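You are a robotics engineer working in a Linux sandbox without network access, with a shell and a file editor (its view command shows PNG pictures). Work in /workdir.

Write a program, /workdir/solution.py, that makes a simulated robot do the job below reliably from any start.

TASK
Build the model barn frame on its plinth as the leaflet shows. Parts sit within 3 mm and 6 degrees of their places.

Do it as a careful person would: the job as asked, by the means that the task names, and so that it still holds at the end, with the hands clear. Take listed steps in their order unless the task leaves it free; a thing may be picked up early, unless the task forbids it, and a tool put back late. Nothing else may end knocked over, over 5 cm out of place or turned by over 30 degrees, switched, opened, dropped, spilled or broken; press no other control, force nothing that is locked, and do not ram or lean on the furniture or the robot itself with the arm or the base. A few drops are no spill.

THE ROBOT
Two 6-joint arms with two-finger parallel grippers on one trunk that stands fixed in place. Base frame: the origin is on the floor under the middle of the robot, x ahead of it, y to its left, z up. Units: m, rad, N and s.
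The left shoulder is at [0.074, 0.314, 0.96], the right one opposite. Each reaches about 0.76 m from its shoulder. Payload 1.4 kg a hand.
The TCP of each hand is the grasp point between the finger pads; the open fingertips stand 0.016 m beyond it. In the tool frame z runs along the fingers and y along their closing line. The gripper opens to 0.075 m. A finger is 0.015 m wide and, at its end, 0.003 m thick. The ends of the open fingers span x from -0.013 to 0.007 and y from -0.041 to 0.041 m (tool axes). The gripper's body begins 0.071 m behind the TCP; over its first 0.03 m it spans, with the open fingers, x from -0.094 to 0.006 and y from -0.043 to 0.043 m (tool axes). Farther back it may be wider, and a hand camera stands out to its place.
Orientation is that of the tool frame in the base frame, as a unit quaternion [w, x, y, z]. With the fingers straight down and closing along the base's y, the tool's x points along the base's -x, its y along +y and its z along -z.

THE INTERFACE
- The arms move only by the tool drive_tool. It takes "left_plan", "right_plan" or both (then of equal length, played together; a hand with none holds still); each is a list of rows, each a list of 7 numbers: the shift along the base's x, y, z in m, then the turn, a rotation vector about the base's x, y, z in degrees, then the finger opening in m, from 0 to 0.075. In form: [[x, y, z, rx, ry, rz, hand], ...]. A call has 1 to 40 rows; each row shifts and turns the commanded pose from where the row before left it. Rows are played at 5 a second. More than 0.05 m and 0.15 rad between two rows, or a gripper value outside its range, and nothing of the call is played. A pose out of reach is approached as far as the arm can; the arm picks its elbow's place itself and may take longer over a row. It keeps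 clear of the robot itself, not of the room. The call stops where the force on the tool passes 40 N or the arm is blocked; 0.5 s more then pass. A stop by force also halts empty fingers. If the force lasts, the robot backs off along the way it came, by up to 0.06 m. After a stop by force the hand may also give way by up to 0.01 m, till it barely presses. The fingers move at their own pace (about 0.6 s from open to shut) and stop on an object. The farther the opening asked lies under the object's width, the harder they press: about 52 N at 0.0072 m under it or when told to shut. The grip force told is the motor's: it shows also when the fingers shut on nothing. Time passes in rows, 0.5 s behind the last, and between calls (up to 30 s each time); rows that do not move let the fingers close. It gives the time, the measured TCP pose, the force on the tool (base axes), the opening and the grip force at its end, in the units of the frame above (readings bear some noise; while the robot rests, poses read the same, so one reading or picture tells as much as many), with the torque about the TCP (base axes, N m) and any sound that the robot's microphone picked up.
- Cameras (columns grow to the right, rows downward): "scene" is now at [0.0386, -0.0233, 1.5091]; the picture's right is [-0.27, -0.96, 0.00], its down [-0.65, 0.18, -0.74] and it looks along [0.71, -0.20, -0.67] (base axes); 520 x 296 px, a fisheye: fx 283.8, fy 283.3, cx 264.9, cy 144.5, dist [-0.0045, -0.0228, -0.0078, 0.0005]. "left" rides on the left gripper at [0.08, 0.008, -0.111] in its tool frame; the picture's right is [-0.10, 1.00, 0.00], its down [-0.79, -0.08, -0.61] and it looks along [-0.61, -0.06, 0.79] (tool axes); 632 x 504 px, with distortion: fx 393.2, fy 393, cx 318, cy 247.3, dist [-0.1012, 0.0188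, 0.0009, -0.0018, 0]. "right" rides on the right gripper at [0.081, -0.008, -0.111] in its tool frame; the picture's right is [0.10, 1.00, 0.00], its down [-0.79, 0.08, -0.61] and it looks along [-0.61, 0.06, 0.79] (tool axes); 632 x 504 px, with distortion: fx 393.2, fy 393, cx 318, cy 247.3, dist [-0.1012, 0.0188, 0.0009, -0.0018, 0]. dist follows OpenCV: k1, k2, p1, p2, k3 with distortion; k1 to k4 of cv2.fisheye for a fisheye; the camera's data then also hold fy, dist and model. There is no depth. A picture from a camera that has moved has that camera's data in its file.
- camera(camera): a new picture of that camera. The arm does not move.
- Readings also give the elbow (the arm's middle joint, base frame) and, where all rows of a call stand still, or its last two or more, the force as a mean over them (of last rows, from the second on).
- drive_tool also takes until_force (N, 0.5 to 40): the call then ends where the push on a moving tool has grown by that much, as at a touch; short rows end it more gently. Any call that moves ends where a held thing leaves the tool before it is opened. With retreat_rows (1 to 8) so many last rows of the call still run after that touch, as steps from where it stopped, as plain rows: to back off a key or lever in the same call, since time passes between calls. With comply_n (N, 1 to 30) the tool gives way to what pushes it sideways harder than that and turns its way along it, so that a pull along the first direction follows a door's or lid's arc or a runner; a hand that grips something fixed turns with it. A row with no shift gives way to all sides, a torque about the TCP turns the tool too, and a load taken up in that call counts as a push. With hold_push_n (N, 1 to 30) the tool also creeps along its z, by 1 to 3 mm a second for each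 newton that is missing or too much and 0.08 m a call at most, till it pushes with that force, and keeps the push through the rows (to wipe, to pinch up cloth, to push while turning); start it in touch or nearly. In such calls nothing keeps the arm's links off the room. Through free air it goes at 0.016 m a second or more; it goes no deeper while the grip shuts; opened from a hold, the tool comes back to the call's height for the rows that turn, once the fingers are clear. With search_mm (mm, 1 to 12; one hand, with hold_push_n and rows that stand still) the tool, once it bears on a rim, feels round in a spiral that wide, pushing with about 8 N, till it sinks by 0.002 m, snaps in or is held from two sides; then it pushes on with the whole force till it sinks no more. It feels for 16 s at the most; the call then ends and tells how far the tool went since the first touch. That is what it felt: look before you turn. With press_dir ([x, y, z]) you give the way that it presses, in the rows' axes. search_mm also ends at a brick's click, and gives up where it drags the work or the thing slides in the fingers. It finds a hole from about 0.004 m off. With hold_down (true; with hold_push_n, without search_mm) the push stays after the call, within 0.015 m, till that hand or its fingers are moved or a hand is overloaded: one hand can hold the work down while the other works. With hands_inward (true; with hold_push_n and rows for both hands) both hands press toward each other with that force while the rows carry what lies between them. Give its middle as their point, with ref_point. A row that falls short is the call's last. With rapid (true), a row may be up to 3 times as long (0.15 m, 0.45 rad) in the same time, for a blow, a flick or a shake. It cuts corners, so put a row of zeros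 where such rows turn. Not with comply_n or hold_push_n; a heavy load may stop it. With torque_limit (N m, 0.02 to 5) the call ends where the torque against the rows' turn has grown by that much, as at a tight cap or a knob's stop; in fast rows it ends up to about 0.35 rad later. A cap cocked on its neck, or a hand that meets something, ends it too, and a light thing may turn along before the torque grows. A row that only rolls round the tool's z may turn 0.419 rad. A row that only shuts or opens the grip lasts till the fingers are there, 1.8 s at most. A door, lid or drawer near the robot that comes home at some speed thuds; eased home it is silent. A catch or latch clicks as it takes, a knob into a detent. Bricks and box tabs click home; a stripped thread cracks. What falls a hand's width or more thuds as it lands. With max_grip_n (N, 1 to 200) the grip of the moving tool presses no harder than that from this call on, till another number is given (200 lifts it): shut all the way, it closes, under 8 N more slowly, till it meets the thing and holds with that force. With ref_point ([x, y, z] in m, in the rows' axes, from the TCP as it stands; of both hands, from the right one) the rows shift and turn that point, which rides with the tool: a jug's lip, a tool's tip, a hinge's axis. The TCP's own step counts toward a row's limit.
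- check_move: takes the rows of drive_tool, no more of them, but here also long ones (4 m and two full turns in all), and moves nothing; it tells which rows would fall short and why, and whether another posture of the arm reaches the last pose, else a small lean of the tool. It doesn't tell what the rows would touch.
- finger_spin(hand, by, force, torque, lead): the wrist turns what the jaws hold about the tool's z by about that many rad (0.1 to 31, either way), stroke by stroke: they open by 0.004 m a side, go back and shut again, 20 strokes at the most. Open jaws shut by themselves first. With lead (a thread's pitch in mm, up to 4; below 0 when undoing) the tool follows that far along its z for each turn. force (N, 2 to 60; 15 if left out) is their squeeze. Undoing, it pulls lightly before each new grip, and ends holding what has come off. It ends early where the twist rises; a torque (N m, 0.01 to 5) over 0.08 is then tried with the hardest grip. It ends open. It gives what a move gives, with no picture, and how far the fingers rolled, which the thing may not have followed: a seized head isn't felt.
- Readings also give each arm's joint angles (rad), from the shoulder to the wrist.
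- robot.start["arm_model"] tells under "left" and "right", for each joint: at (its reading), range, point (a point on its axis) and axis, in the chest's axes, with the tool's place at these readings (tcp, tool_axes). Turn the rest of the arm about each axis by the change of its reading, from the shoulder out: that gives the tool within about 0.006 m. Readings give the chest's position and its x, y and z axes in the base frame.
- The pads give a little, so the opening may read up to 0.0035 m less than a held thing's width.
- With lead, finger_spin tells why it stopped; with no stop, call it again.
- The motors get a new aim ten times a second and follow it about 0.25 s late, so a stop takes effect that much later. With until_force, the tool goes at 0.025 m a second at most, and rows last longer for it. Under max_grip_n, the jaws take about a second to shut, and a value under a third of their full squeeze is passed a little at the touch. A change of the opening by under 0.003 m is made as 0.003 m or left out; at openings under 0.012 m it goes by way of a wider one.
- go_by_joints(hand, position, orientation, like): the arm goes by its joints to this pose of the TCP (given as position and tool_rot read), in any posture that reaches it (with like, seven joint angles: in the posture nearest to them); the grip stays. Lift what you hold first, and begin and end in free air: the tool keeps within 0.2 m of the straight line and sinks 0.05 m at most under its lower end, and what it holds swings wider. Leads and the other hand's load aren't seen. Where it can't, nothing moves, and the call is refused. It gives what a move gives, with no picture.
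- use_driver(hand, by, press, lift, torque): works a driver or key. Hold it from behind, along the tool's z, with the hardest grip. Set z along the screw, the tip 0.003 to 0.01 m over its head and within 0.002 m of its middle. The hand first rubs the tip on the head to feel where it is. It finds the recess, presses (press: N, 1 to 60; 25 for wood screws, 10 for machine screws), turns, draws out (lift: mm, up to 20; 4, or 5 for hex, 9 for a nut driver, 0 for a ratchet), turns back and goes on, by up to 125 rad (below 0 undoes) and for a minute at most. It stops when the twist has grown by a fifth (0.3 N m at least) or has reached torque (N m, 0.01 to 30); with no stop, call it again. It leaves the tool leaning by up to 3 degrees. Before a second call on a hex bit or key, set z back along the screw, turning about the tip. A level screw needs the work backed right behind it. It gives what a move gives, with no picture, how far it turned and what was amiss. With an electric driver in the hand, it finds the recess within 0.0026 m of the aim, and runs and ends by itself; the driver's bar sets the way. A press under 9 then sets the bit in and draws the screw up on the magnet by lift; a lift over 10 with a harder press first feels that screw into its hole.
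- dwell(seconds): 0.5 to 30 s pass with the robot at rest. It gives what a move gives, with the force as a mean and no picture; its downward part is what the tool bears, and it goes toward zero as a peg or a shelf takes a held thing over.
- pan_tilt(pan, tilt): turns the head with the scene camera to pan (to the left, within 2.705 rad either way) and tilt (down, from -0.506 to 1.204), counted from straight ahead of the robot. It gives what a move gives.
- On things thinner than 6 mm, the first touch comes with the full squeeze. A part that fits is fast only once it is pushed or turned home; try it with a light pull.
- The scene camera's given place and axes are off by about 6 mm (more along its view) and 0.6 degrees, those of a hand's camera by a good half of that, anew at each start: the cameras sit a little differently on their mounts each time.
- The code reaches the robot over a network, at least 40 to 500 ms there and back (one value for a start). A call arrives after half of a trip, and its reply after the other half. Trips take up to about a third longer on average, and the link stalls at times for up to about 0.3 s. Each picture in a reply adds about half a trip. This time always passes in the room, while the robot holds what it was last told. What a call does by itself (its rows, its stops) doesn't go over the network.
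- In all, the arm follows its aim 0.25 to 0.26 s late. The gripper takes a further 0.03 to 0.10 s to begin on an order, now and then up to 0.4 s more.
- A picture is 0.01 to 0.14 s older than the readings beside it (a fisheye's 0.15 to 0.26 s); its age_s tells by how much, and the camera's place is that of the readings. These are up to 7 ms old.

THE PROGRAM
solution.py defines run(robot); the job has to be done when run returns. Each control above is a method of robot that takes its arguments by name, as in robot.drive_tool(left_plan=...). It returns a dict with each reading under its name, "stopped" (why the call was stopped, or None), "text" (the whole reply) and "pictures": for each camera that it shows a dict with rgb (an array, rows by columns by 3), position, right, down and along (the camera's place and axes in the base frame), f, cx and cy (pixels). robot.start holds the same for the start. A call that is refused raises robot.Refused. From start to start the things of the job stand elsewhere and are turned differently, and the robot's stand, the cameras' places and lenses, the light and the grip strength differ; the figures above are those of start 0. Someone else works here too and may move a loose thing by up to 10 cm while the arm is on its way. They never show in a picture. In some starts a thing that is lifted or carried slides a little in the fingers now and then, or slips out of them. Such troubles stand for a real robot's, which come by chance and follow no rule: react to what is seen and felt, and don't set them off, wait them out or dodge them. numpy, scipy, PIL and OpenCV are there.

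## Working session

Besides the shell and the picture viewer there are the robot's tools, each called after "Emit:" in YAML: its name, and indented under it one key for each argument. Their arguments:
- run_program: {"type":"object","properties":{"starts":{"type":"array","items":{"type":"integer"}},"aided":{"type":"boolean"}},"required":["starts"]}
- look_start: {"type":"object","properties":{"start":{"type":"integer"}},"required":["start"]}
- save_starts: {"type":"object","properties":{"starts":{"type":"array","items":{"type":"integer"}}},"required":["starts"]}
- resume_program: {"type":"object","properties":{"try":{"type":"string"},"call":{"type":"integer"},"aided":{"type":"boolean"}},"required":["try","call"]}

Start 0 reads:
time_s: 0.0
left_position: [0.2241, 0.5022, 0.997]
left_tool_rot: [-0.002, -0.005, 1.0, 0.005]
left_force: [-0.1, 0.5, 0.1]
left_torque: [0.0, 0.01, 0.02]
left_grip_width: 0.0751
left_gripper_force: 0.2
left_joint angles: [-0.766, 0.066, 0.0, 1.689, 1.381, 1.58, -0.757]
left_elbow: [0.0869, 0.326, 1.2232]
right_position: [0.3191, -0.0868, 0.959]
right_tool_rot: [-0.003, -0.007, 1.0, 0.005]
right_force: [-1.5, 0.6, -0.1]
right_torque: [0.0, 0.01, 0.0]
right_grip_width: 0.0751
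right_gripper_force: 0.0
right_joint angles: [0.609, 0.382, 0.0, 1.452, 1.307, 1.559, 0.595]
right_elbow: [0.1568, -0.2319, 1.2049]
chest position: [0.0001, -0.0001, 0.96]
chest axes: [[1.0, 0.0, 0.0], [0.0, 1.0, 0.0], [0.0, 0.0, 1.0]]
head pan, tilt: [-0.269, 0.737]
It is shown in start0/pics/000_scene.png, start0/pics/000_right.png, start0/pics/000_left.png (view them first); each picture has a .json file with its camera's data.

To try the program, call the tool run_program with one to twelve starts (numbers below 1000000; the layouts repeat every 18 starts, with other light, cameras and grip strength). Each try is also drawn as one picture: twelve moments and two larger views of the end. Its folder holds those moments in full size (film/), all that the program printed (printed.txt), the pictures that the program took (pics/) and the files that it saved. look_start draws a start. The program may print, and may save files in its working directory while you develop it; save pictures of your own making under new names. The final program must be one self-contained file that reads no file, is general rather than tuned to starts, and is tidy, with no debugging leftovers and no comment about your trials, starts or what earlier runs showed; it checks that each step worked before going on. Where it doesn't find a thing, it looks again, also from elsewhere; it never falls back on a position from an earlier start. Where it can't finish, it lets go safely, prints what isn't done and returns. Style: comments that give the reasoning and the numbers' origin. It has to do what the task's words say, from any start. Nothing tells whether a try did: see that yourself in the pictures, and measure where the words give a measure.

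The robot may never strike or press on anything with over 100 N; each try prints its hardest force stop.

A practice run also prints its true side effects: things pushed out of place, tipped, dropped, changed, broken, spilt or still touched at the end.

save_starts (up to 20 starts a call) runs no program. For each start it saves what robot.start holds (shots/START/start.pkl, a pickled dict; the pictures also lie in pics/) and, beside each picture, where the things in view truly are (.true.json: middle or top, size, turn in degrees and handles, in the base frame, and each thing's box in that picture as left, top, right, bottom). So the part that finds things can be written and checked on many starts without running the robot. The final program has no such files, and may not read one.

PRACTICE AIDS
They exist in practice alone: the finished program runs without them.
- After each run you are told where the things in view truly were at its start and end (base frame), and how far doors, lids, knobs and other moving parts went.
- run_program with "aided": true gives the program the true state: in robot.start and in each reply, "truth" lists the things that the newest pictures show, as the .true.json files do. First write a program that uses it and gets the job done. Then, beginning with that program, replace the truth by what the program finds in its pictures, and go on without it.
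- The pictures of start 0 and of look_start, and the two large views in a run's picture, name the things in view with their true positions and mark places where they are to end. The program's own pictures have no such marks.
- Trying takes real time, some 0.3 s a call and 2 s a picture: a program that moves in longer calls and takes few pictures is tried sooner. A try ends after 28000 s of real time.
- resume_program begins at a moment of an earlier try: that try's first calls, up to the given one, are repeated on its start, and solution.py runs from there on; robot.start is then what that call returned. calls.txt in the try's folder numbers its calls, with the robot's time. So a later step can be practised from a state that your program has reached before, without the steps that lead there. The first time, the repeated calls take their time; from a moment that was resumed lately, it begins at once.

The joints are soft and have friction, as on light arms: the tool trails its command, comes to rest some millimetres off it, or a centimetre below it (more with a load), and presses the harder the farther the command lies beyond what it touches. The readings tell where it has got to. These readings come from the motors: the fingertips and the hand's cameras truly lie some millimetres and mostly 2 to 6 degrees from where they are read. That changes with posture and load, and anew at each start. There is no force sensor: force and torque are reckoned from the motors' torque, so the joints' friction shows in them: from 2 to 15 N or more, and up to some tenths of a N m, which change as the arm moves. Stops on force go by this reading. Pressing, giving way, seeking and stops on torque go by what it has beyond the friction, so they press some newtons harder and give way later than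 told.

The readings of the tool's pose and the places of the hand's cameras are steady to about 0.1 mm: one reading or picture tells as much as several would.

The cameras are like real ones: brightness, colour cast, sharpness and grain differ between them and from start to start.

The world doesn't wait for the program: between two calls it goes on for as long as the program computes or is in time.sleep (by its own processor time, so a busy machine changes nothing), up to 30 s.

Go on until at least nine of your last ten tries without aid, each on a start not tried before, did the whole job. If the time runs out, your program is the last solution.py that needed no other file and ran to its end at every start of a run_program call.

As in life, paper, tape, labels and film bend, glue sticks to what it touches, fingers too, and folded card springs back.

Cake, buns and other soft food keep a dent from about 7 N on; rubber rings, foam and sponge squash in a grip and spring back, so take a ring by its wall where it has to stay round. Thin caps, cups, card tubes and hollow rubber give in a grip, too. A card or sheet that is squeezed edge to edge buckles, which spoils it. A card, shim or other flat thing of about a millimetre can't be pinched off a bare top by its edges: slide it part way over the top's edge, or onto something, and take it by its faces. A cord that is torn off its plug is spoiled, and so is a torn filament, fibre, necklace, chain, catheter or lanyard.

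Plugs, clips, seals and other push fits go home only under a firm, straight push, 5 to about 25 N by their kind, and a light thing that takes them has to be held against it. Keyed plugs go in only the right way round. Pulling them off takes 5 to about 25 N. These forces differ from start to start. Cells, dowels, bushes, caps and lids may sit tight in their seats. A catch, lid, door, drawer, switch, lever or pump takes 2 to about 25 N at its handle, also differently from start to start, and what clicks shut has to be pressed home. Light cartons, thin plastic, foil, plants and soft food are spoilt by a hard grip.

```bash
cd /workdir; ls -laR . | head -50; nproc; free -g; python3 -c "import cv2, numpy, scipy; print(cv2.__version__, numpy.__version__, scipy.__version__)"; cat start0/pics/*.json
```

```text
.:
total 16
drwxr-xr-x  4 agent agent 4096 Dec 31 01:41 .
drwxr-xr-x 22 root  root  4096 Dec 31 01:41 ..
drwxr-xr-x  2 agent agent 4096 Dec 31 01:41 pics
drwxr-xr-x  3 agent agent 4096 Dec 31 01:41 start0

./pics:
total 8
drwxr-xr-x 2 agent agent 4096 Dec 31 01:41 .
drwxr-xr-x 4 agent agent 4096 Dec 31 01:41 ..

./start0:
total 12
drwxr-xr-x 3 agent agent 4096 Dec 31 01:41 .
drwxr-xr-x 4 agent agent 4096 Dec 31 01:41 ..
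drwxr-xr-x 2 agent agent 4096 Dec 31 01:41 pics

./start0/pics:
total 1064
drwxr-xr-x 2 agent agent   4096 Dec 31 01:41 .
drwxr-xr-x 3 agent agent   4096 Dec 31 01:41 ..
-rw-r--r-- 1 agent agent    276 Jan  1  1970 000_left.json
-rw-r--r-- 1 agent agent 389523 Jan  1  1970 000_left.png
-rw-r--r-- 1 agent agent    275 Jan  1  1970 000_right.json
-rw-r--r-- 1 agent agent 446956 Jan  1  1970 000_right.png
-rw-r--r-- 1 agent agent    277 Jan  1  1970 000_scene.json
-rw-r--r-- 1 agent agent 223049 Jan  1  1970 000_scene.png
2
               total        used        free      shared  buff/cache   available
Mem:               3           0           3           0           0           3
Swap:              0           0           0
4.12.0 2.3.5 1.16.1
{"position": [0.1439, 0.5086, 1.1083], "right": [0.0877, 0.9961, 0.008], "down": [0.7903, -0.0745, 0.6082], "along": [0.6065, -0.047, -0.7938], "f": 393.2, "cx": 318.0, "cy": 247.3, "fy": 393.0, "dist": [-0.1012, 0.0188, 0.0009, -0.0018, 0], "model": "radial", "age_s": 0.121}{"position": [0.2402, -0.0973, 1.0694], "right": [-0.1103, 0.9938, 0.01], "down": [0.7906, 0.0817, 0.6069], "along": [0.6023, 0.0749, -0.7948], "f": 393.2, "cx": 318.0, "cy": 247.3, "fy": 393.0, "dist": [-0.1012, 0.0188, 0.0009, -0.0018, 0], "model": "radial", "age_s": 0.12}{"position": [0.0386, -0.0233, 1.5091], "right": [-0.2662, -0.9639, 0.0], "down": [-0.6475, 0.1788, -0.7408], "along": [0.714, -0.1972, -0.6718], "f": 283.8, "cx": 264.9, "cy": 144.5, "fy": 283.3, "dist": [-0.0045, -0.0228, -0.0078, 0.0005], "model": "fisheye", "age_s": 0.184}
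```

View /workdir/start0/pics/000_scene.png

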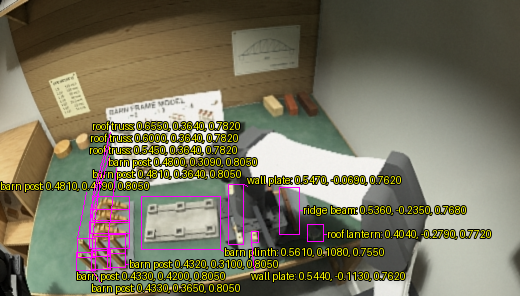

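View /workdir/start0/pics/000_right.png

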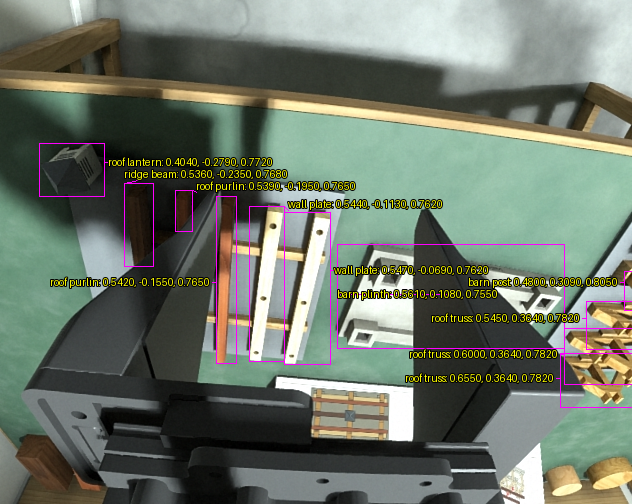

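View /workdir/start0/pics/000_left.png

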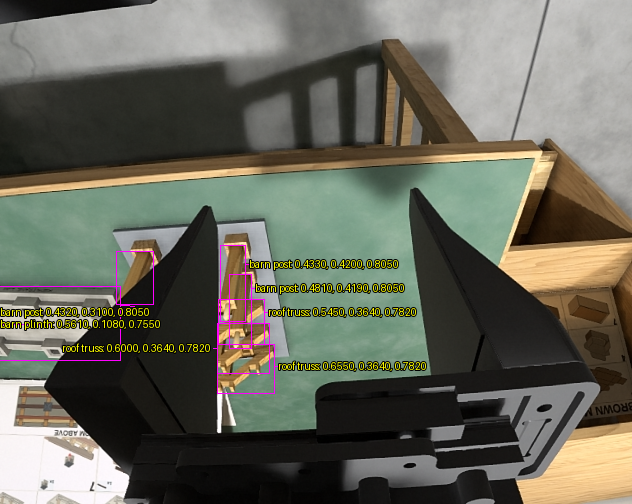

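Emit:
save_starts:
  starts: [0,1,2,3,4,5,6,7,8,9,10,11,12,13,14,15,16,17]

```text
shots/0: start.pkl, pics/000_scene.true.json, pics/000_right.true.json, pics/000_left.true.json
shots/1: start.pkl, pics/000_scene.true.json, pics/000_right.true.json, pics/000_left.true.json
shots/2: start.pkl, pics/000_scene.true.json, pics/000_right.true.json, pics/000_left.true.json
shots/3: start.pkl, pics/000_scene.true.json, pics/000_right.true.json, pics/000_left.true.json
shots/4: start.pkl, pics/000_scene.true.json, pics/000_right.true.json, pics/000_left.true.json
shots/5: start.pkl, pics/000_scene.true.json, pics/000_right.true.json, pics/000_left.true.json
shots/6: start.pkl, pics/000_scene.true.json, pics/000_right.true.json, pics/000_left.true.json
shots/7: start.pkl, pics/000_scene.true.json, pics/000_right.true.json, pics/000_left.true.json
shots/8: start.pkl, pics/000_scene.true.json, pics/000_right.true.json, pics/000_left.true.json
shots/9: start.pkl, pics/000_scene.true.json, pics/000_right.true.json, pics/000_left.true.json
shots/10: start.pkl, pics/000_scene.true.json, pics/000_right.true.json, pics/000_left.true.json
shots/11: start.pkl, pics/000_scene.true.json, pics/000_right.true.json, pics/000_left.true.json
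shots/12: start.pkl, pics/000_scene.true.json, pics/000_right.true.json, pics/000_left.true.json
shots/13: start.pkl, pics/000_scene.true.json, pics/000_right.true.json, pics/000_left.true.json
shots/14: start.pkl, pics/000_scene.true.json, pics/000_right.true.json, pics/000_left.true.json
shots/15: start.pkl, pics/000_scene.true.json, pics/000_right.true.json, pics/000_left.true.json
shots/16: start.pkl, pics/000_scene.true.json, pics/000_right.true.json, pics/000_left.true.json
shots/17: start.pkl, pics/000_scene.true.json, pics/000_right.true.json, pics/000_left.true.json
```

Emit:
look_start:
  start: 1

```text
time_s: 0.0
left_position: [0.2882, 0.1687, 0.9903]
left_tool_rot: [0.001, 0.004, 1.0, 0.003]
left_force: [0.9, 0.1, -0.3]
left_torque: [0.01, -0.01, 0.03]
left_grip_width: 0.0751
left_gripper_force: 0.0
left_joint angles: [0.454, 0.115, 0.0, 1.662, 1.365, 1.576, 0.445]
left_elbow: [0.1049, 0.2777, 1.2222]
right_position: [0.3093, -0.1242, 0.96]
right_tool_rot: [0.003, -0.008, 1.0, -0.001]
right_force: [-0.5, -0.2, 0.1]
right_torque: [-0.01, -0.03, 0.01]
right_grip_width: 0.0751
right_gripper_force: 0.0
right_joint angles: [0.545, 0.267, 0.0, 1.6, 1.271, 1.576, 0.529]
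right_elbow: [0.137, -0.2538, 1.2149]
chest position: [-0.0001, 0.0002, 0.9599]
chest axes: [[1.0, 0.0004, 0.0], [-0.0004, 1.0, 0.0], [0.0, 0.0, 1.0]]
head pan, tilt: [0.052, 0.792]
pictures: runs/002_start1/pics/000_scene.png, runs/002_start1/pics/000_right.png, runs/002_start1/pics/000_left.png
```

```bash
cd /workdir; cat shots/0/pics/000_scene.true.json; echo; python3 -c "
import pickle
d=pickle.load(open('shots/0/start.pkl','rb'))
for k,v in d.items():
    if k=='pictures':
        for c,p in v.items(): print(c,{kk:(vv if kk!='rgb' else vv.shape) for kk,vv in p.items()})
    else: print(k,':',v)
"; ls shots/0/pics
```

```text
{"time_s": 0.0, "things": [{"name": "barn plinth", "centre": [0.561, 0.108, 0.755], "size": [0.24, 0.14, 0.03], "yaw": -97.0, "tilt": 0, "foot_top_z": [0.74, 0.77], "box": [141, 196, 220, 249]}, {"name": "barn post", "centre": [0.433, 0.42, 0.805], "size": [0.014, 0.014, 0.115], "yaw": -90.0, "tilt": 0, "foot_top_z": [0.748, 0.863], "box": [76, 252, 95, 270]}, {"name": "barn post", "centre": [0.433, 0.365, 0.805], "size": [0.014, 0.014, 0.115], "yaw": -90.0, "tilt": 0, "foot_top_z": [0.748, 0.863], "box": [91, 250, 110, 269]}, {"name": "barn post", "centre": [0.432, 0.31, 0.805], "size": [0.014, 0.014, 0.115], "yaw": -90.0, "tilt": 0, "foot_top_z": [0.748, 0.863], "box": [107, 248, 125, 267]}, {"name": "barn post", "centre": [0.481, 0.419, 0.805], "size": [0.014, 0.014, 0.115], "yaw": -90.0, "tilt": 0, "foot_top_z": [0.748, 0.863], "box": [77, 238, 95, 257]}, {"name": "barn post", "centre": [0.481, 0.364, 0.805], "size": [0.014, 0.014, 0.115], "yaw": -90.0, "tilt": 0, "foot_top_z": [0.748, 0.863], "box": [92, 236, 109, 256]}, {"name": "barn post", "centre": [0.48, 0.309, 0.805], "size": [0.014, 0.014, 0.115], "yaw": -90.0, "tilt": 0, "foot_top_z":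 [0.748, 0.863], "box": [108, 234, 125, 253]}, {"name": "wall plate", "centre": [0.547, -0.069, 0.762], "size": [0.224, 0.014, 0.01], "yaw": -4.0, "tilt": 0, "foot_top_z": [0.757, 0.767], "box": [228, 184, 243, 244]}, {"name": "wall plate", "centre": [0.544, -0.113, 0.762], "size": [0.224, 0.014, 0.01], "yaw": -4.0, "tilt": 0, "foot_top_z": [0.757, 0.767], "box": [251, 231, 258, 242]}, {"name": "roof truss", "centre": [0.545, 0.364, 0.782], "size": [0.136, 0.014, 0.069], "yaw": -90.0, "tilt": 0, "foot_top_z": [0.748, 0.817], "box": [89, 222, 129, 248]}, {"name": "roof truss", "centre": [0.6, 0.364, 0.782], "size": [0.136, 0.014, 0.069], "yaw": -90.0, "tilt": 0, "foot_top_z": [0.748, 0.817], "box": [90, 209, 129, 233]}, {"name": "roof truss", "centre": [0.655, 0.364, 0.782], "size": [0.136, 0.014, 0.069], "yaw": -90.0, "tilt": 0, "foot_top_z": [0.748, 0.817], "box": [92, 196, 129, 220]}, {"name": "roof purlin", "centre": [0.542, -0.155, 0.765], "size": [0.232, 0.01, 0.016], "yaw": -4.0, "tilt": 0, "foot_top_z": [0.757, 0.773]}, {"name": "roof purlin", "centre": [0.539, -0.195, 0.765], "size": [0.232, 0.01, 0.016], "yaw": -4.0, "tilt": 0, "foot_top_z": [0.757, 0.773]}, {"name": "ridge beam", "centre": [0.536, -0.235, 0.768], "size": [0.232, 0.012, 0.022], "yaw": -4.0, "tilt": 0, "foot_top_z": [0.757, 0.779], "box": [279, 187, 299, 234]}, {"name": "roof lantern", "centre": [0.404, -0.279, 0.772], "size": [0.03, 0.03, 0.049], "yaw": 14.0, "tilt": 0, "foot_top_z": [0.748, 0.797], "box": [307, 224, 323, 241]}]}
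stopped : None
text : time_s: 0.0
left_position: [0.2241, 0.5022, 0.997]
left_tool_rot: [-0.002, -0.005, 1.0, 0.005]
left_force: [-0.1, 0.5, 0.1]
left_torque: [0.0, 0.01, 0.02]
left_grip_width: 0.0751
left_gripper_force: 0.2
left_joint angles: [-0.766, 0.066, 0.0, 1.689, 1.381, 1.58, -0.757]
left_elbow: [0.0869, 0.326, 1.2232]
right_position: [0.3191, -0.0868, 0.959]
right_tool_rot: [-0.003, -0.007, 1.0, 0.005]
right_force: [-1.5, 0.6, -0.1]
right_torque: [0.0, 0.01, 0.0]
right_grip_width: 0.0751
right_gripper_force: 0.0
right_joint angles: [0.609, 0.382, 0.0, 1.452, 1.307, 1.559, 0.595]
right_elbow: [0.1568, -0.2319, 1.2049]
chest position: [0.0001, -0.0001, 0.96]
chest axes: [[1.0, 0.0, 0.0], [0.0, 1.0, 0.0], [0.0, 0.0, 1.0]]
head pan, tilt: [-0.269, 0.737]
time_s : 0.0
left_position : [0.2241, 0.5022, 0.997]
left_tool_rot : [-0.002, -0.005, 1.0, 0.005]
left_force : [-0.1, 0.5, 0.1]
left_torque : [0.0, 0.01, 0.02]
left_grip_width : 0.0751
left_gripper_force : 0.2
left_joint angles : [-0.766, 0.066, 0.0, 1.689, 1.381, 1.58, -0.757]
left_elbow : [0.0869, 0.326, 1.2232]
right_position : [0.3191, -0.0868, 0.959]
right_tool_rot : [-0.003, -0.007, 1.0, 0.005]
right_force : [-1.5, 0.6, -0.1]
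right_torque : [0.0, 0.01, 0.0]
right_grip_width : 0.0751
right_gripper_force : 0.0
right_joint angles : [0.609, 0.382, 0.0, 1.452, 1.307, 1.559, 0.595]
right_elbow : [0.1568, -0.2319, 1.2049]
chest position : [0.0001, -0.0001, 0.96]
chest axes : [[1.0, 0.0, 0.0], [0.0, 1.0, 0.0], [0.0, 0.0, 1.0]]
head pan, tilt : [-0.269, 0.737]
scene {'position': array([ 0.0386, -0.0233,  1.5091]), 'right': array([-0.2662, -0.9639,  0.    ]), 'down': array([-0.6475,  0.1788, -0.7408]), 'along': array([ 0.714 , -0.1972, -0.6718]), 'f': 283.8, 'cx': 264.9, 'cy': 144.5, 'fy': 283.3, 'dist': array([-0.0045, -0.0228, -0.0078,  0.0005]), 'model': 'fisheye', 'age_s': 0.184, 'rgb': (296, 520, 3)}
right {'position': array([ 0.2402, -0.0973,  1.0694]), 'right': array([-0.1103,  0.9938,  0.01  ]), 'down': array([0.7906, 0.0817, 0.6069]), 'along': array([ 0.6023,  0.0749, -0.7948]), 'f': 393.2, 'cx': 318.0, 'cy': 247.3, 'fy': 393.0, 'dist': array([-0.1012,  0.0188,  0.0009, -0.0018,  0.    ]), 'model': 'radial', 'age_s': 0.12, 'rgb': (504, 632, 3)}
left {'position': array([0.1439, 0.5086, 1.1083]), 'right': array([0.0877, 0.9961, 0.008 ]), 'down': array([ 0.7903, -0.0745,  0.6082]), 'along': array([ 0.6065, -0.047 , -0.7938]), 'f': 393.2, 'cx': 318.0, 'cy': 247.3, 'fy': 393.0, 'dist': array([-0.1012,  0.0188,  0.0009, -0.0018,  0.    ]), 'model': 'radial', 'age_s': 0.121, 'rgb': (504, 632, 3)}
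arm_model : {'left': {'at': [-0.76672, 0.06632, 0.0, 1.68965, 1.38108, 1.58022, -0.75677], 'range': [[-2.58309, 3.01942], [-1.53589, 2.05949], [0.0, 0.0], [0.03491, 3.05433], [-1.53589, 1.53589], [0.03491, 3.10669], [-2.05949, 2.05949]], 'point': [[0.06, 0.3, -0.0409], [0.0744, 0.3139, 0.0], [0.0744, 0.3139, 0.0], [0.087, 0.326, 0.2634], [0.2684, 0.5007, 0.2773], [0.2971, 0.5284, 0.2035], [0.2685, 0.5013, 0.168]], 'axis': [[0.0, 0.0, -1.0], [-0.6938, 0.7202, 0.0], [0.0, 0.0, 0.0], [-0.6938, 0.7202, 0.0], [-0.6938, 0.7202, 0.0], [0.7202, 0.6938, 0.0046], [0.0031, -0.01, 0.9999]], 'slides': [False, False, False, False, False, False, False], 'tcp': [0.2241, 0.5022, 0.0371], 'tool_axes': [[-0.9999, -0.01, 0.003], [-0.01, 0.9999, 0.01], [-0.0031, 0.01, -0.9999]]}, 'right': {'at': [0.60842, 0.38275, 0.0, 1.45159, 1.30655, 1.55823, 0.59516], 'range': [[-2.58309, 3.01942], [-1.53589, 2.05949], [0.0, 0.0], [0.03491, 3.05433], [-1.53589, 1.53589], [0.03491, 3.10669], [-2.05949, 2.05949]], 'point': [[0.06, -0.3, -0.0409], [0.0764, -0.2885, 0.0], [0.0764, -0.2885, 0.0], [0.1573, -0.2322, 0.2449], [0.3642, -0.0881, 0.239], [0.3967, -0.0655, 0.1651], [0.364, -0.0877, 0.1297]], 'axis': [[0.0, 0.0, 1.0], [-0.5716, 0.8205, 0.0], [0.0, 0.0, 0.0], [-0.5716, 0.8205, 0.0], [-0.5716, 0.8205, 0.0], [-0.8205, -0.5716, -0.0008], [-0.0065, 0.0107, -0.9999]], 'slides': [False, False, False, False, False, False, False], 'tcp': [0.3192, -0.0868, -0.001], 'tool_axes': [[-0.9999, -0.0133, 0.0064], [-0.0132, 0.9999, 0.0108], [-0.0065, 0.0107, -0.9999]]}}
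000_left.json
000_left.png
000_left.true.json
000_right.json
000_right.png
000_right.true.json
000_scene.json
000_scene.png
000_scene.true.json
```

```bash
cd /workdir; mkdir -p tmp; python3 -c "
import cv2, numpy as np
ims=[cv2.imread(f'shots/{i}/pics/000_scene.png') for i in range(18)]
print([i.shape for i in ims])
rows=[np.hstack([cv2.resize(i,(520,296)) for i in ims[r*3:r*3+3]]) for r in range(6)]
cv2.imwrite('tmp/a.png',np.vstack(rows[:3]));cv2.imwrite('tmp/b.png',np.vstack(rows[3:]))
"
```

```text
[(296, 520, 3), (296, 520, 3), (296, 520, 3), (296, 520, 3), (296, 520, 3), (296, 520, 3), (296, 520, 3), (296, 520, 3), (296, 520, 3), (296, 520, 3), (296, 520, 3), (296, 520, 3), (296, 520, 3), (296, 520, 3), (296, 520, 3), (296, 520, 3), (296, 520, 3), (296, 520, 3)]
```

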